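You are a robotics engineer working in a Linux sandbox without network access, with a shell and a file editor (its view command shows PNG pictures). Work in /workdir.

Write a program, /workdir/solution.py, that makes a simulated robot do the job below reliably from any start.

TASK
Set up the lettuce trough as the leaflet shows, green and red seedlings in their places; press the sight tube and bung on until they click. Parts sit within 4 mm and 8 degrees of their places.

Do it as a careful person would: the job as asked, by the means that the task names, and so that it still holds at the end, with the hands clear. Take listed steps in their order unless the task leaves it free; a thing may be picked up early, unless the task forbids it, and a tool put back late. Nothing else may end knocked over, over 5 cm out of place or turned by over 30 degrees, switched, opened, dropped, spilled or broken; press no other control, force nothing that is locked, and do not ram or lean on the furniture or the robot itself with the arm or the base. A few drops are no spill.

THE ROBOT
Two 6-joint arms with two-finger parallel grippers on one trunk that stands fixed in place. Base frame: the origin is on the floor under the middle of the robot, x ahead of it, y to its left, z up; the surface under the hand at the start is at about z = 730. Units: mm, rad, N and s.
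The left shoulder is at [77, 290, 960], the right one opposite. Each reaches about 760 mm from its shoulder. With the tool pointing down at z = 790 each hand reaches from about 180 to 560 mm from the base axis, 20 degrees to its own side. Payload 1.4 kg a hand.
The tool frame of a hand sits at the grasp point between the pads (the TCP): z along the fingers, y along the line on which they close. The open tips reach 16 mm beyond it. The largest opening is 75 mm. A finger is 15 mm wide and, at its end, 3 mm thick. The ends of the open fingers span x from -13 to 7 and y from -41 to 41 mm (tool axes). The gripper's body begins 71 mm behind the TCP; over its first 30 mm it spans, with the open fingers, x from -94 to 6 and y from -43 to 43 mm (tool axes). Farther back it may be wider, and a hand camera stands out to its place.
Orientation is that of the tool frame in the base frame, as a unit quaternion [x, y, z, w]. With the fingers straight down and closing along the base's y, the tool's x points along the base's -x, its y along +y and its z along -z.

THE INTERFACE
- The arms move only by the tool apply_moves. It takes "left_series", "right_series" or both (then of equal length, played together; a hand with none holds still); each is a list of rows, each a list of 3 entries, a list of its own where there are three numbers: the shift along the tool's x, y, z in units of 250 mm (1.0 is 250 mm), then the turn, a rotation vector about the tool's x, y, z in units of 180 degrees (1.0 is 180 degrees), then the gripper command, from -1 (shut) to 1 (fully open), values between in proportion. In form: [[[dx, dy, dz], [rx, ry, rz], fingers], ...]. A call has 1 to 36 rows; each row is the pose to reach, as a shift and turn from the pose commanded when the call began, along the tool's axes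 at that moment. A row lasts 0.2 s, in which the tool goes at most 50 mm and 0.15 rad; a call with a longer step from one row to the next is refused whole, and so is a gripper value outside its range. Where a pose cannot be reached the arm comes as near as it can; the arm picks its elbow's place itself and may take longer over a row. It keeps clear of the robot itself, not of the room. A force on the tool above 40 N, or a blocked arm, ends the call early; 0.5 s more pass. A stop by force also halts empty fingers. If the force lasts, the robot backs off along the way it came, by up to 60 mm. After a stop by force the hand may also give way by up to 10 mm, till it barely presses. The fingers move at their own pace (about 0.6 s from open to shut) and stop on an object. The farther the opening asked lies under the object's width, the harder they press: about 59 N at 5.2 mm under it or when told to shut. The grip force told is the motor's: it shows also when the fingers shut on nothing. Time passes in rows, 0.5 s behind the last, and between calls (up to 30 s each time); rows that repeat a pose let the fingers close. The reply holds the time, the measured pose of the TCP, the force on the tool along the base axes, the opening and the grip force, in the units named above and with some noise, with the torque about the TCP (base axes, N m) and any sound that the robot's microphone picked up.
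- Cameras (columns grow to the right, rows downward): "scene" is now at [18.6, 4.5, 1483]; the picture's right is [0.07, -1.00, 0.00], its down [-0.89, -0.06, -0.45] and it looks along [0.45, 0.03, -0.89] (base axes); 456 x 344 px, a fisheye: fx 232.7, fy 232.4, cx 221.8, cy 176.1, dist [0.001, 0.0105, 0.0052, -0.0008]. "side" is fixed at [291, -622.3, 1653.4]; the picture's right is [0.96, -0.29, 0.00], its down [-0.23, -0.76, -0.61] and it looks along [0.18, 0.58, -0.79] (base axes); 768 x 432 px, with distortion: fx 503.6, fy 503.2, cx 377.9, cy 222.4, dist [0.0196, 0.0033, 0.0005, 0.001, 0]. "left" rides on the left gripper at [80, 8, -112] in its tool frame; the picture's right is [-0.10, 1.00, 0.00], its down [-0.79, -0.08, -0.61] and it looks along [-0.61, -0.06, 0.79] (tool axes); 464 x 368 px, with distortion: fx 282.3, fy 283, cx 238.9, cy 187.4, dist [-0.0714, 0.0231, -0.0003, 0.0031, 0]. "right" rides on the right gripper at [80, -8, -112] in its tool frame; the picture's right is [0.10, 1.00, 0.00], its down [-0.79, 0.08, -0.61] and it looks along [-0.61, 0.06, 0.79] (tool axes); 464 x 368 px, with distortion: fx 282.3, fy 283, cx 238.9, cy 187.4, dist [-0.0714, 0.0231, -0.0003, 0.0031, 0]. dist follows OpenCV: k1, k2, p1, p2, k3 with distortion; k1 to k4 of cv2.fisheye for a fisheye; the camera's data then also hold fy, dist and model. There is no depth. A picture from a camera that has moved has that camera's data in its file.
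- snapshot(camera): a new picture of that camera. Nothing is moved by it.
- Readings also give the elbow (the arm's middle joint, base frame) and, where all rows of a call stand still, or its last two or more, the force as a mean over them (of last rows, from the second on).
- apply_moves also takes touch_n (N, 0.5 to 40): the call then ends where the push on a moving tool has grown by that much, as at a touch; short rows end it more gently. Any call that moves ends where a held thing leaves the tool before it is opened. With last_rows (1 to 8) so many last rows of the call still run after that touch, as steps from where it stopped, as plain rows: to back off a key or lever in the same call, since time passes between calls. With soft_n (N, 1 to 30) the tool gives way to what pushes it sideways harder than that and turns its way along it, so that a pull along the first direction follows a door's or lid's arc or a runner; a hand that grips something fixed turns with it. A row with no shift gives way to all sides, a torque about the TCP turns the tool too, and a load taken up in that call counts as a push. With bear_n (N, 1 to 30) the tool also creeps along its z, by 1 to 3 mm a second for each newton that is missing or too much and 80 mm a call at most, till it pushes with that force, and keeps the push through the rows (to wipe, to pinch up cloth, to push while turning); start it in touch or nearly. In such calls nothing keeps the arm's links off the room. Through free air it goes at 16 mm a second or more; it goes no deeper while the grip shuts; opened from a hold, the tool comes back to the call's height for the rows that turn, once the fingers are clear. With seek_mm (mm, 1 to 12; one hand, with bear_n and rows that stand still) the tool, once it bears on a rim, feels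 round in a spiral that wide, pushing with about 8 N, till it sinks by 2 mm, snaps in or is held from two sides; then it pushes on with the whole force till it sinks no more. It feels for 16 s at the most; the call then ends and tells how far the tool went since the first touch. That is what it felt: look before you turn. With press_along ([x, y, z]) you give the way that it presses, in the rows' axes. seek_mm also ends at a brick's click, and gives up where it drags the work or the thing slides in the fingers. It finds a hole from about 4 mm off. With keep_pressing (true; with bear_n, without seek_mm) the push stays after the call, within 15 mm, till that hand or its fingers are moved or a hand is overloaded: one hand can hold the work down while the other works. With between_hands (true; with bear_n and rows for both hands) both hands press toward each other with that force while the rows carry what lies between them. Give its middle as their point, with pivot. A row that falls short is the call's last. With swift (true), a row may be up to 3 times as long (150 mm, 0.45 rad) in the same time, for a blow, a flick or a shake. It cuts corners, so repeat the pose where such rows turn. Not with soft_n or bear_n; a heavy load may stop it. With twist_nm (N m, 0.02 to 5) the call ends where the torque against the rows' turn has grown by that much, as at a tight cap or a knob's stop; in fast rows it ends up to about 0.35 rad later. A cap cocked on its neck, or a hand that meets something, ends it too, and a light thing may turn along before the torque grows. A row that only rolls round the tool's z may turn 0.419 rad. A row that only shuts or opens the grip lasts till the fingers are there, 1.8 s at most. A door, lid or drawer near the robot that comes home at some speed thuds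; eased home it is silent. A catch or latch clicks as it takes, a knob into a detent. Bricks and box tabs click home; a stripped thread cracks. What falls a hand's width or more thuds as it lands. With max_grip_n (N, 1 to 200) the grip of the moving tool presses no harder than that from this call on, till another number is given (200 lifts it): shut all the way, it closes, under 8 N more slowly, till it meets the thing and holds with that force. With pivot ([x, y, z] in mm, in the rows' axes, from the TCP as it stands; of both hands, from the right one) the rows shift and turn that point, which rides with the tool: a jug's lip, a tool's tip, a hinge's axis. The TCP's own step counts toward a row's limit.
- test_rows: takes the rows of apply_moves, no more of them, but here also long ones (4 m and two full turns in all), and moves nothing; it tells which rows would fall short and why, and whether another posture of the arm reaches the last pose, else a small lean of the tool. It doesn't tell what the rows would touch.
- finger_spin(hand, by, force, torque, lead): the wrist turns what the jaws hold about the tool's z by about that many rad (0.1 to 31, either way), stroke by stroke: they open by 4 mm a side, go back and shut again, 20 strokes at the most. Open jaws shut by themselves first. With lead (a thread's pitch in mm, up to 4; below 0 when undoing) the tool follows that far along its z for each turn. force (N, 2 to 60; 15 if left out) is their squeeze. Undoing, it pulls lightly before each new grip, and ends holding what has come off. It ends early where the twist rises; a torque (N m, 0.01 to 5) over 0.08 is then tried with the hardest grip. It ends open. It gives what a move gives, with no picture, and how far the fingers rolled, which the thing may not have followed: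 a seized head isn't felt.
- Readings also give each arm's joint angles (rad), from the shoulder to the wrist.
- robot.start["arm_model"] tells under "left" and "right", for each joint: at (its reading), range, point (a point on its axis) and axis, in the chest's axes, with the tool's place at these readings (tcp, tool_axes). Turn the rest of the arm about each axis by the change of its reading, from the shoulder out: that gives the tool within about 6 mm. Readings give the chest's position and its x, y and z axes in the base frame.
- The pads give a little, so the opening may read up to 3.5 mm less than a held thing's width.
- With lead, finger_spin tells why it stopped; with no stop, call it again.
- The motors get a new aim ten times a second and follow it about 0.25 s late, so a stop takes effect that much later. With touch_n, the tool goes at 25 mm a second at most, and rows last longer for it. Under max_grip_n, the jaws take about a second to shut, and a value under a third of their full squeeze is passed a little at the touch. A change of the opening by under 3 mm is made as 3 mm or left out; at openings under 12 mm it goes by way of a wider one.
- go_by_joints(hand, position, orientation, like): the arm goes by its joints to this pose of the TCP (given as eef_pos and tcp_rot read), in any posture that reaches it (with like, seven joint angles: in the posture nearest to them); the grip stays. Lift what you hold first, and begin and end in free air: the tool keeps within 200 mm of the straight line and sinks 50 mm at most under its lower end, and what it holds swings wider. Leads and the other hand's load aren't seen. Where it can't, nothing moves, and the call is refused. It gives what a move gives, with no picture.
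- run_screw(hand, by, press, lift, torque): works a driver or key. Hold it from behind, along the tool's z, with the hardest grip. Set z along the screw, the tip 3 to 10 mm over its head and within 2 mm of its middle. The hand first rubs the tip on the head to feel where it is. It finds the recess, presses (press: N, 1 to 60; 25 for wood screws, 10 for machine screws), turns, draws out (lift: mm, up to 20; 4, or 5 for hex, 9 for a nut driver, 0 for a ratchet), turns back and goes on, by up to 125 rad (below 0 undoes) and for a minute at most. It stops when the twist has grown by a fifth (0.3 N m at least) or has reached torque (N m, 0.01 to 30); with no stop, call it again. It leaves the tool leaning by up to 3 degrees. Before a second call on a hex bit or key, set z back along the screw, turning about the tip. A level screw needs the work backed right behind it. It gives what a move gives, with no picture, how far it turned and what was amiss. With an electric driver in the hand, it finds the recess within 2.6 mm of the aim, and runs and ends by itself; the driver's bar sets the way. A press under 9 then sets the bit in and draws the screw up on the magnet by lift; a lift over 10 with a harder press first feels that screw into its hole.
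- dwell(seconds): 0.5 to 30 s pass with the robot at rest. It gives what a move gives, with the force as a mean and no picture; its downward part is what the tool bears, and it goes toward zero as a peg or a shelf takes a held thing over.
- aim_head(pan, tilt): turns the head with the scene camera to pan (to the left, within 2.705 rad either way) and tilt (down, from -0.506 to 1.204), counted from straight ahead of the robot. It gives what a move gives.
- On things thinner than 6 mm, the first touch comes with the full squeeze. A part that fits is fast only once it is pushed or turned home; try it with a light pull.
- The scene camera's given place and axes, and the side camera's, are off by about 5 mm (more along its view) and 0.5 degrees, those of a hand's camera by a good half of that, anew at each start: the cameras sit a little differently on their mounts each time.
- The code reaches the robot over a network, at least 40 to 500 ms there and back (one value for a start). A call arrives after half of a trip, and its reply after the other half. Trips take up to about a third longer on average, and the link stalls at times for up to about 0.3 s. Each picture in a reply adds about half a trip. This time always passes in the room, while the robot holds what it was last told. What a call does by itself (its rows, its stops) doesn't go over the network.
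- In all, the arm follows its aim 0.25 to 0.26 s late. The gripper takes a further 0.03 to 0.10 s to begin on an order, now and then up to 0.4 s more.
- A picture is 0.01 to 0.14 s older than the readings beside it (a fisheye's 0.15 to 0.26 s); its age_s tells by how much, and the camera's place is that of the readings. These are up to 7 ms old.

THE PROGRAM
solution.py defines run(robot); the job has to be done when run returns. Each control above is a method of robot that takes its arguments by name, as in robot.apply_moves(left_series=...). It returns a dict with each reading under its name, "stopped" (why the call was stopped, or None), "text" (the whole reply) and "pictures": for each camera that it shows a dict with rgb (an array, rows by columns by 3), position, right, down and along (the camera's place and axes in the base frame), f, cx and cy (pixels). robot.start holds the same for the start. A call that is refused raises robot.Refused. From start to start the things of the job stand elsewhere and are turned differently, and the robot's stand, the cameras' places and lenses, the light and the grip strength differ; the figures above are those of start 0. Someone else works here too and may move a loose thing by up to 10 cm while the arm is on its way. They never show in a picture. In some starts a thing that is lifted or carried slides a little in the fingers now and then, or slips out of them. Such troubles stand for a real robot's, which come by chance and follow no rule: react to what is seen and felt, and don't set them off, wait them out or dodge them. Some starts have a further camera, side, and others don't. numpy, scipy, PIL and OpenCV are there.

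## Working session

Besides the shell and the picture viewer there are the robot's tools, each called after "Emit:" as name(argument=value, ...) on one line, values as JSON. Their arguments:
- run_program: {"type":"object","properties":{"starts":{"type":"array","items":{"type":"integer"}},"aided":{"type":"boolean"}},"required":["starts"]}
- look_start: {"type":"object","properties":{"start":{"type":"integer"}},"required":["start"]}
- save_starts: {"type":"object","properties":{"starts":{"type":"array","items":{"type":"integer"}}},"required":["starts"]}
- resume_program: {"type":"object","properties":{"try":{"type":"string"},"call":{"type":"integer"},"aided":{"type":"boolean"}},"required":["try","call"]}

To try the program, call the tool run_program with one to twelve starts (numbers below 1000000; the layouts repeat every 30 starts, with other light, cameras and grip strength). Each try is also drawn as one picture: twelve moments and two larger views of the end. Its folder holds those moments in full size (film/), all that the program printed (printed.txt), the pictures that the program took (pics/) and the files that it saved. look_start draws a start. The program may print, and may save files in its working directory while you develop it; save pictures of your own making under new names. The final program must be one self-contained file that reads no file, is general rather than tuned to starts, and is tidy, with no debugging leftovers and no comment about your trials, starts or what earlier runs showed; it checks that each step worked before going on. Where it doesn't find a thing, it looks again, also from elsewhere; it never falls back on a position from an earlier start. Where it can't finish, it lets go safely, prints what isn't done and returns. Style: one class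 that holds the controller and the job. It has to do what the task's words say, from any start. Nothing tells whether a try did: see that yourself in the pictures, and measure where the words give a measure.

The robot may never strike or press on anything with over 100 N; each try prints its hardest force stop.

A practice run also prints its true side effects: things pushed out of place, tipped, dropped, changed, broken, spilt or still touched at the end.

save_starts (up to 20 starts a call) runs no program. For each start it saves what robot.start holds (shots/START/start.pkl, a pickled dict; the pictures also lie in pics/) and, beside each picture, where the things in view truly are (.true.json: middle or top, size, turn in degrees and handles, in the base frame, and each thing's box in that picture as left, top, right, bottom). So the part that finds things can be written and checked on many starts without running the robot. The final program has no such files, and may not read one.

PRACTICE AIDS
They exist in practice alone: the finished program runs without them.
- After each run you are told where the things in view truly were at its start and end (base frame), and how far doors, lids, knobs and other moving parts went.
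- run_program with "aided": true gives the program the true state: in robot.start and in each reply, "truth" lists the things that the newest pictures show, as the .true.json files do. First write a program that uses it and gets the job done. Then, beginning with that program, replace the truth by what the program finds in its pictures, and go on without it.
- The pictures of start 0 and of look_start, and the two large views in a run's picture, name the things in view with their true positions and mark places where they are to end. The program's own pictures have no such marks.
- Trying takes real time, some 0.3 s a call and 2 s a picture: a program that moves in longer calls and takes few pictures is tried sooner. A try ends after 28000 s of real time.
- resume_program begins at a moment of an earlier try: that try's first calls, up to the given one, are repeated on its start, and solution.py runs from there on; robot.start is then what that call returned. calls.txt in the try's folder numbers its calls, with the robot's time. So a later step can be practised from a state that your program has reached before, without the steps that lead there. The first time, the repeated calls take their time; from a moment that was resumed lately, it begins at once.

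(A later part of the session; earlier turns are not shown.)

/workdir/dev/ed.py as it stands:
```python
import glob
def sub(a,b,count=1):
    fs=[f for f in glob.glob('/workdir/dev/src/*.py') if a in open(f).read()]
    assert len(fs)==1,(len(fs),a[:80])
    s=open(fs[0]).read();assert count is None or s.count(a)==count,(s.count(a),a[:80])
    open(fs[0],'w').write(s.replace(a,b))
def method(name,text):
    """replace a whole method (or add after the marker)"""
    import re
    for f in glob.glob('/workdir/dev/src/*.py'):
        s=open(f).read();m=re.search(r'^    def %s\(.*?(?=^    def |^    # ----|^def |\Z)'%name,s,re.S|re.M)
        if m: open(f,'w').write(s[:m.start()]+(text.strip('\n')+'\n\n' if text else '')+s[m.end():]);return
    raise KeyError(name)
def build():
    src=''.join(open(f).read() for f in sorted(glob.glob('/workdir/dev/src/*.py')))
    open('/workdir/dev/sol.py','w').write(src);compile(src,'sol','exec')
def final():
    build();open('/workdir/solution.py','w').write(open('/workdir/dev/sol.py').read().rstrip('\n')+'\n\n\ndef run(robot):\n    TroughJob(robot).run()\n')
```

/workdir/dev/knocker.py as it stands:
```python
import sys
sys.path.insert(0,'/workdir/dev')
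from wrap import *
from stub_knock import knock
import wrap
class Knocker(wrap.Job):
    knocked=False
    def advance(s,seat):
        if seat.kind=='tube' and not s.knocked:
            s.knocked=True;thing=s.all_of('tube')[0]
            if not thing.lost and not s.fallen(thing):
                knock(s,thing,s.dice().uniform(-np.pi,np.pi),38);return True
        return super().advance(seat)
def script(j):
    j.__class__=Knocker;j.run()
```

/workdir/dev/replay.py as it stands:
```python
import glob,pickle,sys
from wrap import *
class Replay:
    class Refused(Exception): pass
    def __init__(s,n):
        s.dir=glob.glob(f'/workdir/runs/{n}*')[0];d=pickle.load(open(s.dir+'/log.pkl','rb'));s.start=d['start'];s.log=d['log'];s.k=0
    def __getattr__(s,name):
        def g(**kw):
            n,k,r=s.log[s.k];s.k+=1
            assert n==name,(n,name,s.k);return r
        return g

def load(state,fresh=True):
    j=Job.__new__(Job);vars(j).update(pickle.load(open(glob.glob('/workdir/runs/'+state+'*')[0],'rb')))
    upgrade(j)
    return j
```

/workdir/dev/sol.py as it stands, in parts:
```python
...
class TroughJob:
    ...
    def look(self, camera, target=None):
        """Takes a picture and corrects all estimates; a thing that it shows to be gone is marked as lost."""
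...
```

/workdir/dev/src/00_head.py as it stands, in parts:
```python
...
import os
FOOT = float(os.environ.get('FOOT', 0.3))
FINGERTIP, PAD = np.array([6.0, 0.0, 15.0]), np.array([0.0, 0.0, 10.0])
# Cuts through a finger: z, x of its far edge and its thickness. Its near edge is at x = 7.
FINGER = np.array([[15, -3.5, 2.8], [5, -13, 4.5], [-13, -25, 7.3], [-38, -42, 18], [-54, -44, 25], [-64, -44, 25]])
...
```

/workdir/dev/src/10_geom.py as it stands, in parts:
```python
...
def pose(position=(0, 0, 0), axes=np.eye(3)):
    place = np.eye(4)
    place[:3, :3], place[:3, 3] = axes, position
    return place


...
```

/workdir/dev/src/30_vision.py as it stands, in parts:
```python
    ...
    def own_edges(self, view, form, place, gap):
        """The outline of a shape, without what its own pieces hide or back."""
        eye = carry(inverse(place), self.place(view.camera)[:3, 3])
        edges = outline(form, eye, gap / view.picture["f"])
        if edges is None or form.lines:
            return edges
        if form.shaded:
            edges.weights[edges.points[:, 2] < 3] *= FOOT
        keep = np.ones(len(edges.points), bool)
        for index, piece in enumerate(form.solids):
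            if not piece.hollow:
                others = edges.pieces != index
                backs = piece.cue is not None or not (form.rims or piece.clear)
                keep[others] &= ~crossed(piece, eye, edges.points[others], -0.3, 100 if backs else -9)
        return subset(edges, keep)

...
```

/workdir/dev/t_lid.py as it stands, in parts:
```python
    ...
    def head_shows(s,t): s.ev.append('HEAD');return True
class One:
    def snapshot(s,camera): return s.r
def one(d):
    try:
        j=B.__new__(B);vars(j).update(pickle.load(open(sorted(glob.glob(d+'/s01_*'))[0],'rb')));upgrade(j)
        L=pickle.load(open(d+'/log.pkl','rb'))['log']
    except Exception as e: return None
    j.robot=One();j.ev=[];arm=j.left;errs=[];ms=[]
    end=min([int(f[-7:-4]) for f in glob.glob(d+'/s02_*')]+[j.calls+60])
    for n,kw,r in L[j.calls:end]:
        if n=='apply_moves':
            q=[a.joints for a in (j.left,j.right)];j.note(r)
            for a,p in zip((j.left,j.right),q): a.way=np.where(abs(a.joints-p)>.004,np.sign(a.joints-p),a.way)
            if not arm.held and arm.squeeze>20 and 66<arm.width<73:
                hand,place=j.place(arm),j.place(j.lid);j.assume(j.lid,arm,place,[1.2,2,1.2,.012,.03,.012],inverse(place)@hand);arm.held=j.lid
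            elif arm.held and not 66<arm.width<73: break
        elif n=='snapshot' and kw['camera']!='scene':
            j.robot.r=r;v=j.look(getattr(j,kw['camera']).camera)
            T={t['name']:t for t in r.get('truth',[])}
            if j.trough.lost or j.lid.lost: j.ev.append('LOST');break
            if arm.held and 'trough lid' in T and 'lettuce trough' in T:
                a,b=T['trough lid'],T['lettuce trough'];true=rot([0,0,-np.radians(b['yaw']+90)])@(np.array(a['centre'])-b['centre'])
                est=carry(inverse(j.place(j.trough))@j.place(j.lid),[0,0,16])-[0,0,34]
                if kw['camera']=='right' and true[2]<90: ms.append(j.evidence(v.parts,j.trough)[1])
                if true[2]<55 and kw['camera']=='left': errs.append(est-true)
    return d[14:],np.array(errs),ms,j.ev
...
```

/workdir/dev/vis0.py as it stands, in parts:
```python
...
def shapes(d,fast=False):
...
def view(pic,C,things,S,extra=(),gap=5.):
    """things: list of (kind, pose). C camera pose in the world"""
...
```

View /tmp/a.png

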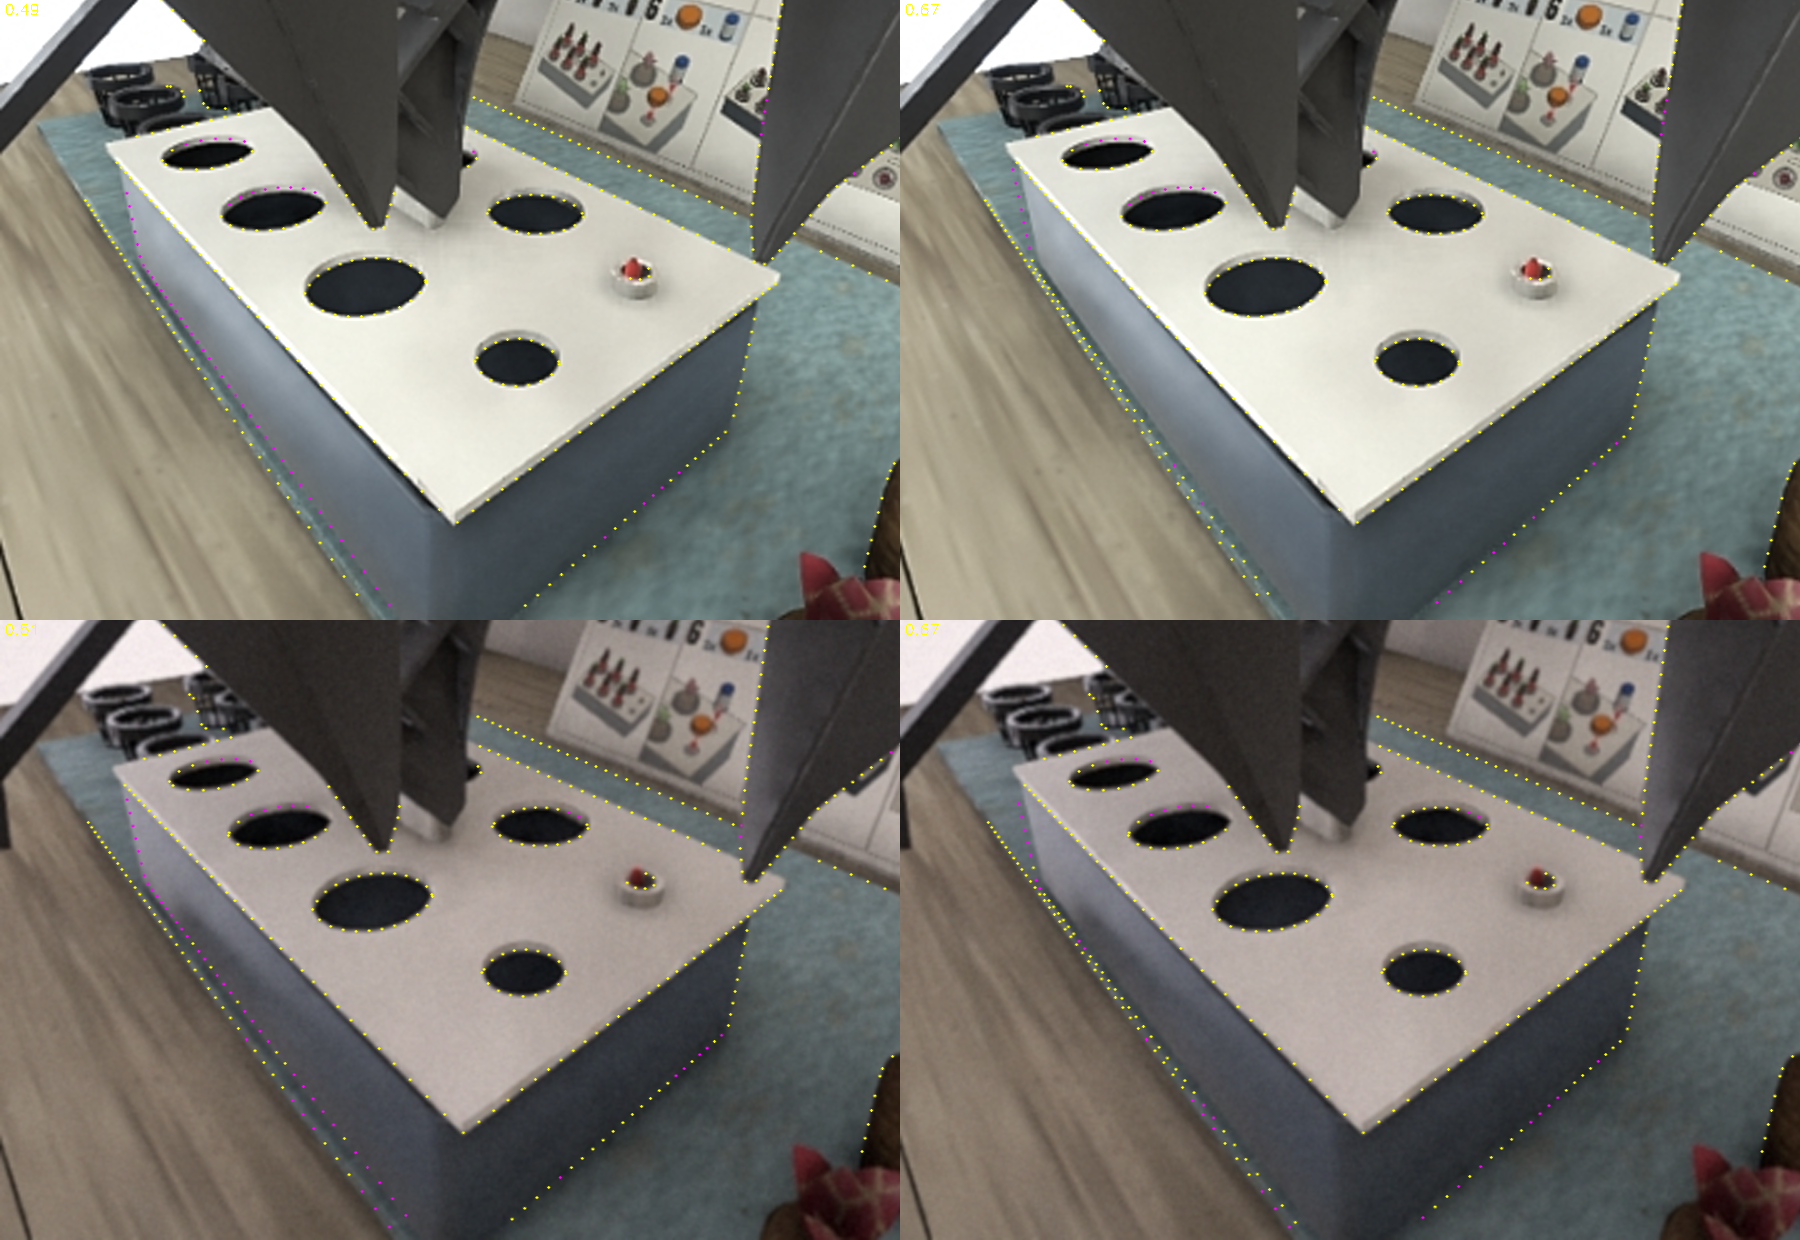

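```bash
cd /workdir/dev; python3 - <<'E'
from ed import *
sub('''        if form.shaded:
            edges.weights[edges.points[:, 2] < 3] *= FOOT
''','''        if form.shaded and view.camera is not self.head:
            foot = edges.points[:, 2] < 3
            edges.weights[foot] *= np.where(edges.points[foot, 0] < -74, NEAR, FOOT)
''')
sub("FOOT = float(os.environ.get('FOOT', 0.3))\n","FOOT = float(os.environ.get('FOOT', 0.3))\nNEAR = float(os.environ.get('NEAR', 0.03))\n")
build()
E
export OMP_NUM_THREADS=1 OPENBLAS_NUM_THREADS=1; for f in 1 0.5 0.25; do echo FOOT $f; FOOT=$f python3 t_lid.py > /tmp/lid_$f.txt 2>&1;  tail -1 /tmp/lid_$f.txt; done; cut -c1-200 /tmp/lid_0.5.txt
```

```text
FOOT 1
runs 36 rms [1.08, 0.69, 0.73] mean [0.6, 0.08, 0.38] max [4.1 2.7 2. ] >2.5: 1 match pct [0.44, 0.66, 0.8, 0.87] refits 46
FOOT 0.5
runs 36 rms [1.12, 0.68, 0.72] mean [0.65, 0.06, 0.37] max [4.5 2.6 1.9] >2.5: 1 match pct [0.47, 0.64, 0.79, 0.86] refits 40
FOOT 0.25
runs 36 rms [1.11, 0.67, 0.7] mean [0.68, 0.05, 0.35] max [4.4 2.6 1.9] >2.5: 1 match pct [0.46, 0.62, 0.79, 0.86] refits 44
050_start24 1.8,-0.2 0.8,0.1 0.3,0.1 -0.0,-0.0 0.7,0.3 0.8,-0.2 1.1,0.2 | m 0.87 0.84 0.83 0.83 0.83 0.69 0.69 0.82 0.84 0.67 0.70 0.83 0.69 0.70 0.84 | R0.00>1.00(+1.9) R0.52x R0.50x R0.33x R0.43x R0
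050_start28 1.6,-0.6 | m 0.93 0.94 1.00 0.95 0.95 1.00 1.00 1.00 0.82 1.00 1.00 | R0.36x R0.38>0.60(-5.6)
050_start29 1.2,1.8 0.8,-0.2 0.4,0.6 | m 0.82 0.77 0.80 0.77 0.77 0.67 | R0.13>1.00(+0.8)
050_start30 1.1,0.8 1.8,0.8 -1.4,0.1 | m 0.82 0.83 0.82 0.80 0.82 0.77 0.83 0.80 0.69 0.71 | R0.31x
050_start32 0.0,0.3 -0.7,-0.2 -0.7,0.0 | m 0.83 0.83 1.00 0.93 0.93 1.00 0.93 1.00 0.91 0.82 |
050_start33 1.7,-0.3 | m 0.88 |
051_start28 0.7,1.0 | m 0.95 0.86 0.93 0.93 0.95 0.95 0.96 0.96 0.96 0.95 |
051_start31 1.5,1.5 2.2,-0.2 0.6,-0.2 | m 0.92 0.76 0.84 0.90 0.94 0.91 0.94 0.97 0.93 0.97 |
051_start33 1.6,-0.2 0.4,-1.1 -0.5,0.8 | m 0.89 0.85 0.97 0.89 0.79 0.89 0.93 0.92 |
052_start34 0.8,-0.7 -0.1,0.1 0.2,-0.8 | m 0.88 0.93 0.87 0.95 0.93 0.90 0.92 |
052_start35 1.4,0.5 0.9,0.2 1.3,-0.0 | m 0.93 0.96 0.90 0.82 0.84 0.93 0.90 | R0.12>0.67(+0.7)
052_start36 1.3,0.7 0.3,-0.0 0.8,-0.1 | m 0.94 0.94 0.90 0.91 0.91 0.94 0.82 0.81 |
052_start37 1.9,0.7 0.6,0.8 0.7,0.8 | m 0.81 0.95 0.84 0.90 0.86 0.89 |
052_start39 1.8,-1.2 1.4,0.0 -0.1,0.2 | m 0.93 0.82 0.85 0.93 0.92 0.93 |
052_start40 0.3,-0.5 0.9,0.4 0.7,0.5 | m 0.89 0.94 0.95 0.97 0.86 0.89 0.92 0.90 |
052_start41 0.7,0.2 1.1,0.5 | m 0.86 0.95 0.86 0.94 0.93 0.88 0.93 |
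052_start42 0.8,-0.4 1.3,0.6 0.3,0.5 | m 0.77 0.75 0.75 0.70 0.86 0.66 0.69 |
052_start43 0.2,0.5 0.3,-0.8 0.1,0.9 | m 0.83 0.97 0.86 0.85 0.87 0.90 0.89 0.92 0.93 |
052_start44 0.1,0.5 0.5,0.2 -1.6,0.5 | m 0.79 0.69 0.81 0.66 0.74 0.64 0.65 |
052_start45 -0.8,-2.6 0.6,-0.4 -0.2,1.3 4.5,1.1 1.1,-1.2 | m 0.83 0.84 0.79 0.82 0.76 0.75 0.68 0.63 0.69 0.64 0.61 0.66 0.71 0.62 | R0.16>0.70(-0.8) R0.48>0.71(-4.3)
053_start34 -0.3,-0.7 0.6,-0.4 0.1,0.3 | m 0.83 0.85 0.95 0.95 0.95 0.95 0.94 0.90 |
053_start36 -0.3,-1.1 1.4,0.8 0.8,0.6 | m 0.87 0.89 0.90 0.85 0.94 0.89 0.90 0.88 | R0.17>0.88(-1.4) R0.41>0.79(-0.5) R0.50>0.67(-4.4)
053_start38 1.1,0.5 0.0,-0.1 | m 0.78 0.85 0.83 0.74 0.68 | R0.54x
053_start45 -0.6,-2.2 1.4,0.0 -1.0,-0.0 | m 0.83 0.70 0.72 0.67 0.77 0.72 0.65 0.67 0.66 |
057_start46 1.6,0.9 1.0,0.1 0.1,0.1 | m 0.89 0.97 0.86 0.85 0.93 | R0.00>0.95(+1.2) R0.42x R0.42>0.93(-5.7)
057_start47 -0.5,-0.3 1.4,-0.5 | m 0.97 0.97 0.98 0.96 0.95 0.92 0.88 | R0.00>1.00(+1.3) R0.00>1.00(+1.1)
057_start48 0.9,-0.3 1.4,-0.0 1.6,0.2 | m 0.89 0.98 0.87 0.91 0.97 |
057_start49 0.8,0.1 0.8,0.2 -2.0,0.9 | m 0.81 0.79 0.77 0.85 0.86 0.77 0.61 | R0.09>0.77(+1.3)
057_start50 -0.2,0.4 -0.2,-0.1 -2.0,-0.7 | m 0.78 0.63 0.70 0.62 0.56 | R0.00>0.97(+2.1) R0.30x R0.50x
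057_start51 0.5,0.4 0.8,0.2 | m 0.84 0.88 0.96 |
057_start52 0.9,-0.0 0.7,-0.6 1.0,-0.0 | m 0.92 0.96 0.95 0.95 0.86 0.85 0.93 0.90 0.94 | R0.43>0.94(-4.0)
057_start53 1.2,-0.1 0.4,0.4 0.4,0.1 | m 0.79 0.94 0.97 0.90 |
066_start50 1.3,-1.0 1.7,-0.6 1.1,-0.5 0.8,-0.4 | m 0.47 0.58 0.58 0.58 0.56 | R0.27>0.63(-4.1) R0.52x R0.53x R0.47x R0.37x R0.40x
068_start2017 0.2,0.8 0.4,0.8 1.6,0.6 | m 0.82 0.75 0.81 0.79 0.79 0.79 0.66 0.76 0.71 | R0.28>0.76(-5.9)
068_start2021 1.5,-0.3 1.2,1.0 1.6,-0.0 | m 0.86 0.97 0.96 0.97 0.96 0.91 0.90 0.96 | R0.43>0.90(-3.6)
068_start2030 0.6,-0.0 0.2,-0.9 | m 0.84 0.86 0.81 0.84 0.84 0.65 0.61 | R0.00>0.92(+1.1) R0.18>0.92(-1.3) R0.17>0.91(+2.1) R0.17>0.97(-1.9) R0.32x
runs 36 rms [1.12, 0.68, 0.72] mean [0.65, 0.06, 0.37] max [4.5 2.6 1.9] >2.5: 1 match pct [0.47, 0.64, 0.79, 0.86] refits 40
```

```bash
cd /workdir/dev; cp bak/src_067/00_head.py bak/src_067/10_geom.py src/; python3 - <<'E'
from ed import *
sub('''        if form.shaded and view.camera is not self.head:
            foot = edges.points[:, 2] < 3
            edges.weights[foot] *= np.where(edges.points[foot, 0] < -74, NEAR, FOOT)
''','''        if form is self.shapes["trough"] and view.camera is not self.head:
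            # Its foot lies in shadow, and on the near side the mat's edge is easily taken for it.
            foot = edges.points[:, 2] < 3
            edges.weights[foot] *= np.where(edges.points[foot, 0] < -74, 0.03, 0.5)
''')
build()
s=open('t_lid.py').read()
s=s.replace("            j.robot.r=r;v=j.look(","""            T={t['name']:t for t in r.get('truth',[])}
            if SH and arm.held and kw['camera']=='right' and not j.bent and 'trough lid' in T and T['trough lid']['centre'][2]<828:
                j.bent=True;j.trough.base=j.trough.base@pose(SH)
            j.robot.r=r;v=j.look(""").replace("j.ev=[];","j.ev=[];j.bent=False;").replace("class One:","SH=eval(os.environ.get('SH','None'))\nclass One:")
open('t_lid.py','w').write(s)
E
diff -r src bak/src_067; export OMP_NUM_THREADS=1 OPENBLAS_NUM_THREADS=1; for sh in "[-7,0,0]" "[-12,0,0]" "[9,0,0]" "[0,8,0]"; do echo SH $sh; SH=$sh python3 t_lid.py -q 2>&1 | cut -c1-170; done
```

```text
diff -r src/30_vision.py bak/src_067/30_vision.py
56,59d55
<         if form is self.shapes["trough"] and view.camera is not self.head:
<             # Its foot lies in shadow, and on the near side the mat's edge is easily taken for it.
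<             foot = edges.points[:, 2] < 3
<             edges.weights[foot] *= np.where(edges.points[foot, 0] < -74, 0.03, 0.5)
182c178
<             match = np.concatenate([np.full(len(part.matched), part.match) for part in parts] + [[0]]).mean()
---
>             match = np.concatenate([part.matched for part in parts] + [[0]]).mean()
SH [-7,0,0]
052_start45 -1.5,-2.3 -0.1,-0.7 -1.4,0.5 4.2,0.8 1.3,-0.5 | m 0.84 0.83 0.81 0.80 0.78 0.74 0.69 0.67 0.70 0.59 0.61 0.72 0.71 0.65 | R0.16>0.70(-0.8) R0.27>0.84(+7.8) R0
057_start50 -0.9,0.8 -0.7,-0.3 -2.9,-0.8 | m 0.77 0.60 0.61 0.65 0.54 | R0.00>0.97(+2.1) R0.30>0.77(+7.6) R0.30x R0.44x R0.54x
066_start50 8.3,-1.0 1.3,-0.2 0.7,-0.0 0.1,1.3 | m 0.25 0.45 0.61 0.63 0.65 | R0.27>0.63(-4.1) R0.52x R0.53x R0.25x HEAD R0.45x HEAD R0.21x R0.30>0.61(+7.7) R0.31x
runs 36 rms [1.37, 0.67, 0.73] mean [0.51, -0.04, 0.44] max [8.3 2.3 1.9] >2.5: 3 match pct [0.25, 0.65, 0.79, 0.87] refits 81
SH [-12,0,0]
052_start45 -1.2,-2.5 -0.1,-0.7 -1.4,0.5 4.2,0.8 1.3,-0.5 | m 0.83 0.84 0.81 0.80 0.77 0.75 0.67 0.67 0.70 0.60 0.65 0.72 0.71 0.65 | R0.16>0.70(-0.8) R0.19>0.83(+12.5) R
053_start45 -1.0,-2.6 0.7,-0.2 -1.7,-0.4 | m 0.83 0.72 0.70 0.77 0.77 0.75 0.75 0.69 0.67 | R0.25>0.83(+12.6)
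057_start50 -1.0,0.8 -0.7,-0.3 -2.9,-0.8 | m 0.78 0.61 0.63 0.65 0.54 | R0.00>0.97(+2.1) R0.31>0.78(+12.6) R0.30x R0.46x R0.54x
066_start50 13.3,-0.7 1.7,0.1 1.1,0.2 0.4,1.5 | m 0.25 0.35 0.62 0.61 0.63 | R0.27>0.63(-4.1) R0.52x R0.53x R0.25x HEAD R0.35x HEAD R0.15x R0.42>0.62(+12.3) R0.34x
068_start2017 -5.1,1.4 -0.5,0.4 1.3,0.4 | m 0.81 0.76 0.81 0.78 0.81 0.79 0.64 0.75 0.73 | R0.18>0.81(+12.7) R0.50>1.00(+5.1) R0.27>0.75(-6.8)
runs 36 rms [1.78, 0.7, 0.73] mean [0.54, -0.03, 0.45] max [13.3  2.6  2. ] >2.5: 5 match pct [0.25, 0.65, 0.79, 0.87] refits 82
SH [9,0,0]
050_start29 -0.7,3.8 -1.2,-0.9 -1.7,-0.1 | m 0.83 0.74 0.75 0.80 0.63 0.63 | R0.13>1.00(+0.8) R0.35>0.83(-6.7)
052_start45 -2.6,-0.9 -0.7,-0.9 -2.2,0.3 4.0,0.7 1.1,-0.6 | m 0.83 0.85 0.80 0.80 0.73 0.72 0.70 0.66 0.68 0.61 0.51 0.68 0.71 0.67 | R0.16>0.70(-0.8) R0.33>0.83(-6.8) R0
057_start50 -0.9,1.5 -0.9,-0.4 -2.7,-0.9 | m 0.76 0.58 0.62 0.65 0.56 | R0.00>0.97(+2.1) R0.38>0.76(-8.1) R0.30x R0.46x
066_start50 -7.8,-1.4 0.9,-0.3 0.4,-0.2 -0.3,1.2 | m 0.26 0.28 0.60 0.58 0.64 | R0.27>0.63(-4.1) R0.52x R0.53x R0.26x HEAD R0.28x HEAD R0.18x R0.24>0.60(-7.5) R0.40x
runs 36 rms [1.38, 0.73, 0.74] mean [0.2, -0.02, 0.4] max [7.8 3.8 2. ] >2.5: 4 match pct [0.26, 0.63, 0.79, 0.87] refits 79
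SH [0,8,0]
052_start45 -2.6,-1.0 -0.6,-0.9 -2.1,0.4 4.0,0.7 1.1,-0.6 | m 0.83 0.85 0.80 0.80 0.76 0.70 0.70 0.66 0.67 0.61 0.51 0.69 0.71 0.67 | R0.16>0.70(-0.8) R0.35>0.83(+2.6) R0
057_start50 -1.0,0.7 -1.0,-0.5 -2.8,-1.0 | m 0.77 0.57 0.60 0.58 0.56 | R0.00>0.97(+2.1) R0.23>0.77(+0.9) R0.30x R0.44x
066_start50 1.7,-8.9 0.8,-0.4 0.3,-0.2 -0.3,0.8 | m 0.27 0.23 0.62 0.58 0.64 | R0.27>0.63(-4.1) R0.52x R0.53x R0.27x HEAD R0.23x HEAD R0.09x R0.23>0.62(+1.4) R0.40x
runs 36 rms [1.12, 1.08, 0.74] mean [0.34, -0.13, 0.44] max [4.  8.9 2. ] >2.5: 3 match pct [0.23, 0.64, 0.79, 0.87] refits 81
```

```bash
cd /workdir/dev; python3 -c "from ed import *;final()"; cp ../solution.py bak/solution_v4.py; d=$(ls -d /workdir/runs/067_start2030*); ls $d; cat $d/printed.txt; head -3 $d/calls.txt; grep -vn "snapshot$" $d/calls.txt | awk 'NF>5' | head -20; wc -l /workdir/runs/067*/calls.txt
```

```text
calls.txt
film
film.png
pics
printed.txt
solution.py
the trough is set up
1 0.9 s go_by_joints
2 1.0 s snapshot
3 2.4 s go_by_joints
  329 /workdir/runs/067_start2011/calls.txt
  301 /workdir/runs/067_start2014/calls.txt
  391 /workdir/runs/067_start2017/calls.txt
  329 /workdir/runs/067_start2019/calls.txt
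  322 /workdir/runs/067_start2021/calls.txt
  300 /workdir/runs/067_start2022/calls.txt
  301 /workdir/runs/067_start2025/calls.txt
  306 /workdir/runs/067_start2028/calls.txt
  438 /workdir/runs/067_start2030/calls.txt
  293 /workdir/runs/067_start2033/calls.txt
  327 /workdir/runs/067_start2036/calls.txt
  299 /workdir/runs/067_start2039/calls.txt
 3936 total
```

```bash
cd /workdir/dev; cp sol.py /tmp/sol_v4.py; cat bak/src_067/*.py > sol.py; export OMP_NUM_THREADS=1 OPENBLAS_NUM_THREADS=1; (time python3 blind.py 067_start2030 068_start2030) 2>&1 | tail -4 & (python3 blind.py 067_start2017 068_start2017 2>&1 | tail -3); wait; cp /tmp/sol_v4.py sol.py; for r in 2030 2017; do grep -E "====|ASSERT|LOST|trouble" /workdir/runs/b067_start$r/trace.txt | cut -c1-150 | grep -v STEP; done
```

```text
real	0m35.908s
user	0m33.074s
sys	0m0.617s
#37 t91 ==== END 0 OK
#69 t139 ==== END 1 FAILED
ASSERT ('DIVERGED', ['115', '212.0', 's', 'snapshot'], 'go_by_joints')
#35 t83 ==== END 0 OK
#52 t114 look right jump [ 0. -0. -0.] 0.0 trou74:0.41 lid196:0.96 fing36:0.69 fing67:0.85 LOST trough 
#58 t131 ==== END 1 FAILED
#91 t217 look right jump [ 0.  0. -0.] 0.0 trou75:0.33 lid194:0.95 tube4:0.75 fing32:0.66 fing67:0.91 LOST trough 
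#97 t233 ==== END 1 FAILED
#141 t332 ==== END 1 OK
#156 t368 ==== END 2 OK
#158 t375 look left jump [ 0.9  0.2 -0.7] 0.5 cup59:0.05 fing52:1.00 fing57:0.68 LOST cup 
#158 t375 ==== END 3 FAILED
#178 t440 ==== END 3 OK
#192 t466 ==== END 4 OK
#206 t495 ==== END 5 OK
#220 t524 ==== END 6 OK
#236 t556 ==== END 7 OK
ASSERT ('DIVERGED', ['254', '595.0', 's', 'snapshot'], 'go_by_joints')
```

```bash
cd /workdir/dev; sed -n '/==== STEP 1/,$p' /workdir/runs/b067_start2030/trace.txt | cut -c1-170 | head -90; echo; sed -n '/==== STEP 1/,/#58/p' /workdir/runs/b067_start2017/trace.txt | cut -c1-170 | head -40
```

```text
#37 t91 ==== STEP 1 lid None [ 0.   0.  61.5]
MARK s01_037 call 37
#37 t91 PLAN lid [669.5  50.1 744.7] yaw 1 tilt 50 room 12 real 19
#38 t96 travel right [ 429.7 -125.3  912.8] off [0.9 0.6 1.4] w 75
#39 t103 travel left [661.9  50.  836. ] off [-0.3  0.5  0.4] w 75
#40 t103 look right jump [-0.5  0.1  1.3] 0.1 trou112:0.66 cup4:0.75 cup8:0.75 fing54:0.81 fing66:0.76 
#41 t103 look left jump [-11.5  -2.2  -0.1] 1.2 trou44:0.80 fing66:0.88 fing62:0.98 
#42 t107 settle left off [-11.3   4.6   3.4] ang 0.4 lag [[-8, -24, -15, -19, -12, -10], [8, 24, 19, 15, 14, 11]]
#43 t107 look right jump [0.1 0.  0.1] 0.0 trou115:0.66 cup4:0.75 cup8:0.75 fing53:0.79 fing66:0.76 
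#44 t107 look left jump [1.1 0.1 0.2] 0.1 fing66:0.91 fing62:0.97 
#45 t111 settle left off [-13.6   8.1  -8.5] ang 1.2 lag [[-8, -24, -15, -19, -12, -10], [8, 23, 16, 15, 14, 12]]
#46 t111 look right jump [-0.  -0.   0.1] 0.0 trou114:0.64 cup4:0.75 cup8:0.62 fing53:0.81 fing66:0.76 
#47 t111 look left jump [ 0.3 -0.2 -0.4] 0.2 fing66:0.91 fing62:0.97 
#48 t114 settle left off [-13.6   7.7  -9.4] ang 1.6 lag [[-8, -27, -15, -21, -12, -10], [9, 23, 18, 15, 14, 12]]
#49 t114 look right jump [ 0.2 -0.  -0. ] 0.0 trou114:0.58 cup4:0.75 cup5:0.60 cup8:0.62 fing53:0.79 fing66:0.74 
#50 t114 look left jump [-0.   0.2  0. ] 0.0 fing66:0.89 fing62:0.95 
#51 t118 settle left off [-12.6   6.5  -6. ] ang 1.0 lag [[-8, -30, -15, -23, -12, -10], [9, 23, 20, 15, 14, 12]]
#52 t118 look right jump [ 0.1 -0.   0.1] 0.0 trou114:0.61 cup4:0.75 cup7:0.57 fing53:0.81 fing66:0.76 
#53 t118 look left jump [0.4 0.1 0.1] 0.1 fing66:0.91 fing62:0.94 
#54 t122 settle left off [-12.2   6.   -5.7] ang 0.8 lag [[-8, -31, -15, -25, -12, -10], [9, 23, 21, 15, 14, 12]]
#55 t122 look right jump [ 0.  -0.1  0.1] 0.0 trou114:0.61 cup4:0.75 cup7:0.57 fing53:0.81 fing66:0.74 
#56 t122 look left jump [ 0.  -0.2 -0. ] 0.1 fing66:0.91 fing62:0.94 
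#57 t125 settle left off [-11.7   5.3  -5.7] ang 0.8 lag [[-8, -33, -15, -26, -12, -10], [9, 23, 23, 15, 14, 12]]
#58 t125 look right jump [ 0.  -0.   0.1] 0.0 trou114:0.57 cup4:0.75 cup5:0.60 cup7:0.57 fing53:0.81 fing66:0.71 
#59 t125 look left jump [-0.2  0.1  0.2] 0.0 fing66:0.94 fing62:0.94 
#60 t128 settle left off [-12.5   5.6  -3.8] ang 0.6 lag [[-8, -34, -15, -27, -12, -10], [9, 23, 23, 15, 14, 12]]
#61 t128 look right jump [0.  0.1 0. ] 0.0 trou115:0.63 cup4:0.75 cup5:0.60 cup7:0.43 fing53:0.79 fing66:0.73 
#62 t128 look left jump [ 0.3  0.  -0.1] 0.0 fing66:0.91 fing62:0.97 
#63 t132 settle left off [-11.9   5.9  -4. ] ang 0.7 lag [[-8, -35, -15, -28, -12, -10], [9, 23, 24, 15, 14, 12]]
#64 t132 look right jump [ 0.1 -0.  -0. ] 0.0 trou115:0.63 cup4:0.75 cup5:0.60 cup7:0.57 fing53:0.79 fing66:0.74 
#65 t132 look left jump [-0.3 -0.1  0.2] 0.0 fing66:0.91 fing63:0.97 
#66 t136 settle left off [-12.2   5.4  -2.6] ang 0.4 lag [[-8, -35, -15, -28, -12, -10], [9, 23, 24, 15, 14, 12]]
#67 t136 look right jump [ 0. -0. -0.] 0.0 trou116:0.63 cup4:0.75 cup7:0.57 fing53:0.79 fing66:0.71 
#68 t136 look left jump [ 0.8 -0.   0.1] 0.1 fing66:0.94 fing63:0.95 
#69 t139 settle left off [-10.    4.3   3.2] ang 0.5 lag [[-8, -35, -15, -28, -12, -10], [9, 24, 23, 15, 14, 12]]
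#69 t139 ==== END 1 FAILED
#69 t139 ==== STEP 1 lid None [ 0.   0.  61.5]
MARK s01_069 call 69
#69 t139 PLAN lid [670.   50.  742.8] yaw 1 tilt 53 room 12 real 26
#70 t142 travel right [ 430.5 -125.5  910.8] off [0.8 0.6 1.3] w 75
#71 t145 travel left [661.6  49.9 833.6] off [ 0.6 -0.   1.5] w 75
#72 t145 look right jump [ 0.1  0.4 -0.2] 0.1 trou113:0.65 cup4:0.75 cup4:0.50 cup7:0.71 tube4:0.75 fing53:0.87 fing66:0.74 
#73 t145 look left jump [-0.4 -0.1  1. ] 0.1 fing66:0.83 fing63:1.00 
#74 t148 slide left off [ 2.7 -1.   2.2] F [0, 0, 0] w 75
#75 t148 look right jump [-0.1  0.   0.1] 0.0 trou114:0.68 cup4:0.75 cup4:0.50 cup7:0.71 tube4:0.75 fing53:0.83 fing66:0.85 
#76 t148 look left jump [0. 0. 0.] 0.0  
#77 t151 fingers (0, 200) w 69.3 f 30
#78 t153 slide left off [ 3.9 -1.9  1.4] F [0, 0, 0] w 69.3
#79 t153 look right jump [ 0.   0.  -0.4] 0.0 trou112:0.62 lid51:0.92 cup4:0.75 cup4:0.50 tube4:0.75 fing53:0.85 fing66:0.80 
#80 t153 look left jump [0. 0. 0.] 0.0  
#81 t161 travel left [488.8  46.7 873.9] off [2.5 0.7 0.5] w 69.3
#82 t161 look right jump [ 0.1  0.  -0.8] 0.0 trou89:0.55 lid153:0.97 fing36:0.89 fing66:0.91 
#83 t161 look left jump [ 1.4 -0.1  0.1] 0.1 lid179:0.84 
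#83 t161 misfit lid [ 1.1  0.9 41.7] lean 0.4 yaw -0.1
#84 t165 slide left off [ 3.5 -1.5  5. ] F [0, 0, 0] w 69.3
#85 t165 look right jump [ 0.2 -0.  -1.1] 0.0 lid186:0.96 tube4:0.75 fing35:0.77 fing66:0.88 trou71:0.75 floa4:0.25 
#86 t165 look left jump [ 0.1 -0.1  0.1] 0.0 lid175:0.93 trou4:0.75 
#86 t165 misfit lid [ 5.6 -1.6  6.9] lean 1.2 yaw -0.4
#87 t174 rubbed
#88 t174 look right jump [ 0.  -0.1 -0.1] 0.0 trou74:0.62 lid196:0.95 tube4:0.75 fing30:0.73 fing66:0.88 
#89 t174 look left jump [ 0.   0.  -0.1] 0.1 trou5:0.00 floa5:0.00 lid176:0.89 
#89 t174 misfit lid [-2.5 -3.2  7.2] lean 0.1 yaw -2.0
#90 t178 settle left off [-1.  -2.6  3.2] ang 1.7 lag [[-8, -35, -15, -26, -12, -10], [9, 23, 23, 15, 16, 14]]
#91 t178 look right jump [-0.   0.  -0.2] 0.0 trou86:0.56 lid165:0.98 fing35:0.74 fing66:0.92 
#92 t178 look left jump [ 0.   0.1 -0.2] 0.0 floa25:0.51 trou16:0.75 lid178:0.85 
#92 t178 misfit lid [-2.2 -2.8 35.5] lean 0.3 yaw -1.8
#93 t182 settle left off [  6.5  -9.6 -18.9] ang 4.2 lag [[-8, -35, -15, -25, -12, -10], [9, 21, 22, 15, 18, 17]]
#94 t182 look right jump [ 0.2 -0.1 -0.6] 0.0 trou73:0.59 lid196:0.94 fing36:0.81 fing66:0.94 
#95 t182 look left jump [ 0.   0.1 -0.4] 0.0 trou19:0.79 floa19:0.68 lid178:0.88 
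#95 t182 misfit lid [  7.9 -11.7  16.3] lean 4.0 yaw -1.7
#96 t191 settle left off [  5.   -4.1 -14.7] ang 2.2 lag [[-7, -35, -15, -24, -12, -10], [9, 20, 21, 15, 20, 17]]
#97 t191 look right jump [-0.   0.1 -0. ] 0.0 trou78:0.58 lid174:0.96 fing34:0.76 fing66:0.91 
#98 t191 look left jump [ 0.1 -0.1  0.2] 0.0 trou21:0.67 floa22:0.64 lid178:0.87 
#98 t191 misfit lid [ 5.7 -5.7 19.7] lean 2.3 yaw -0.7
#99 t195 settle left off [ 2.2 -2.   3.5] ang 0.6 lag [[-7, -35, -15, -24, -12, -10], [9, 20, 21, 15, 20, 17]]
#100 t195 look right jump [ 0.  -0.  -0.2] 0.0 trou86:0.66 lid157:0.97 fing36:0.75 fing66:0.91 
#101 t195 look left jump [ 0.3  0.3 -0.2] 0.1 trou11:0.73 lid178:0.84 
#101 t195 misfit lid [ 2.9 -0.6 36.4] lean 0.4 yaw 0.3
#102 t198 slide left off [ 3.8 -0.6 37. ] F [0, 0, 0] w 69.3
#103 t198 look right jump [ 0.3  0.1 -0.1] 0.0 trou87:0.71 lid155:0.98 tube4:0.75 fing37:0.81 fing66:0.91 
#104 t198 look left jump [ 0.  -0.1  0.2] 0.0 lid178:0.84 
#104 t198 misfit lid [ 4.1 -1.6 37.1] lean 0.8 yaw 0.2
#105 t202 settle left off [ 1.8 -0.7  2.5] ang 0.5 lag [[-7, -35, -15, -24, -13, -10], [9, 20, 22, 15, 20, 17]]
#106 t202 look right jump [-0.1 -0.1 -0. ] 0.0 trou85:0.70 lid158:0.97 fing36:0.78 fing66:0.89 
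#107 t202 look left jump [ 0.3  0.4 -0.1] 0.1 trou11:0.73 floa25:0.76 lid178:0.84 
#107 t202 misfit lid [ 2.5  0.3 36.4] lean 0.5 yaw 0.3
#108 t205 settle left off [ 3.1 -0.4  3.9] ang 0.7 lag [[-7, -35, -15, -24, -14, -10], [9, 20, 22, 15, 20, 17]]
#109 t205 look right jump [ 0.1  0.  -0. ] 0.0 trou87:0.59 lid156:0.98 tube4:0.75 fing37:0.78 fing66:0.89 
#110 t205 look left jump [-0.1 -0.2  0.2] 0.1 trou7:0.71 lid178:0.83 
#110 t205 misfit lid [ 3.1 -1.3 37.9] lean 0.7 yaw 0.2

#35 t83 ==== STEP 1 lid None [ 0.   0.  61.5]
MARK s01_035 call 35
#35 t83 PLAN lid [669.5  43.7 740.4] yaw 1 tilt 47 room 12 real 19
#36 t88 travel right [ 430.  -130.8  908.9] off [1.1 0.4 1.1] w 75
#37 t95 travel left [662.6  43.6 832. ] off [ 1.5 -0.6  1. ] w 75
#38 t95 look right jump [0.  0.2 1.1] 0.2 trou113:0.61 cup4:0.75 cup4:0.75 cup8:0.75 fing56:0.86 fing67:0.76 
#39 t95 look left jump [ 1.7  2.1 -0.5] 0.7 fing68:0.97 fing67:0.97 
#40 t98 slide left off [-1.3  1.  -0.5] F [0, 0, 0] w 75
#41 t98 look right jump [-0.1  0.   0.1] 0.0 trou110:0.58 cup4:0.75 cup8:0.75 fing56:0.86 fing67:0.75 
#42 t98 look left jump [0. 0. 0.] 0.0  
#43 t100 fingers (0, 200) w 69.3 f 30
#44 t102 slide left off [ 0.7 -1.  -0.5] F [0, 0, 0] w 69.3
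#45 t102 look right jump [-0.  0. -0.] 0.0 trou109:0.58 lid50:0.96 cup4:0.75 cup8:0.75 fing56:0.95 fing67:0.78 
#46 t102 look left jump [ 0.   0.2 -1.4] 0.1  
#47 t111 travel left [487.8  40.9 870.3] off [ 0.9 -0.   0.6] w 69.3
#48 t111 look right jump [ 0.  -0.2  0.6] 0.0 trou85:0.50 lid164:0.99 fing38:0.76 fing67:0.81 
#49 t111 look left jump [-0.3  0.2  0.5] 0.3 floa13:0.31 lid171:0.97 
#49 t111 misfit lid [-0.2  0.6 37.5] lean 0.6 yaw -0.3
#50 t114 slide left off [ 4.8 -2.9  6.2] F [0, 0, 0] w 69.3
#52 t114 look right jump [ 0. -0. -0.] 0.0 trou74:0.41 lid196:0.96 fing36:0.69 fing67:0.85 LOST trough 
#53 t114 look left jump [0.  0.  0.1] 0.0 lid171:0.97 
#54 t124 travel left [662.6  43.7 800.5] off [ 1.  -1.6  7.3] w 69.3
#55 t124 look left jump [-0.2 -0.6 -0.2] 0.1 lid171:0.47 
#56 t127 settle left off [13.  -5.7 23. ] ang 4.1 lag [[-8, -24, -15, -14, -12, -11], [8, 28, 17, 15, 10, 11]]
#57 t129 fingers (75.0, 200) w 75 f 0
#58 t131 slide left off [-0.5  0.1 -1.8] F [0, 0, 0] w 75
#71 t175 ==== STEP 1 lid None [ 0.   0.  61.5]
MARK s01_071 call 71
#71 t175 PLAN lid [675.2  40.3 741.1] yaw 1 tilt 47 room 9 real 29
#72 t182 travel right [ 429.2 -130.9  909.7] off [ 0.8 -0.9  1.2] w 75
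#73 t188 travel left [668.3  40.2 832.7] off [-1.9  2.4 -8.7] w 75
#74 t188 look right jump [ 0.  -0.4  0.6] 0.1 trou111:0.62 cup4:0.75 cup4:0.75 cup8:0.75 fing55:0.87 fing67:0.78 
#75 t188 look left jump [-1.3 -0.9 -0.7] 0.2 fing68:1.00 fing67:0.96 trou18:0.72 
#76 t192 slide left off [-3.2  2.  -4.3] F [0, 0, 0] w 75
#77 t192 look right jump [-0.   0.1  0.3] 0.0 trou111:0.61 cup4:0.75 cup4:0.75 cup8:0.75 fing55:0.85 fing67:0.82 
#78 t192 look left jump [0. 0. 0.] 0.0  
#79 t194 fingers (0, 200) w 69.3 f 30
#80 t196 slide left off [-3.   1.9 -8.5] F [0, 0, 0] w 69.3
#81 t196 look right jump [-0.   0.1  0.2] 0.0 trou109:0.56 lid50:0.95 cup4:0.75 cup4:0.75 cup8:0.75 tube4:0.75 fing55:0.93 fing67:0.81 
#82 t196 look left jump [-0.4  0.3 -1.9] 0.1  
```

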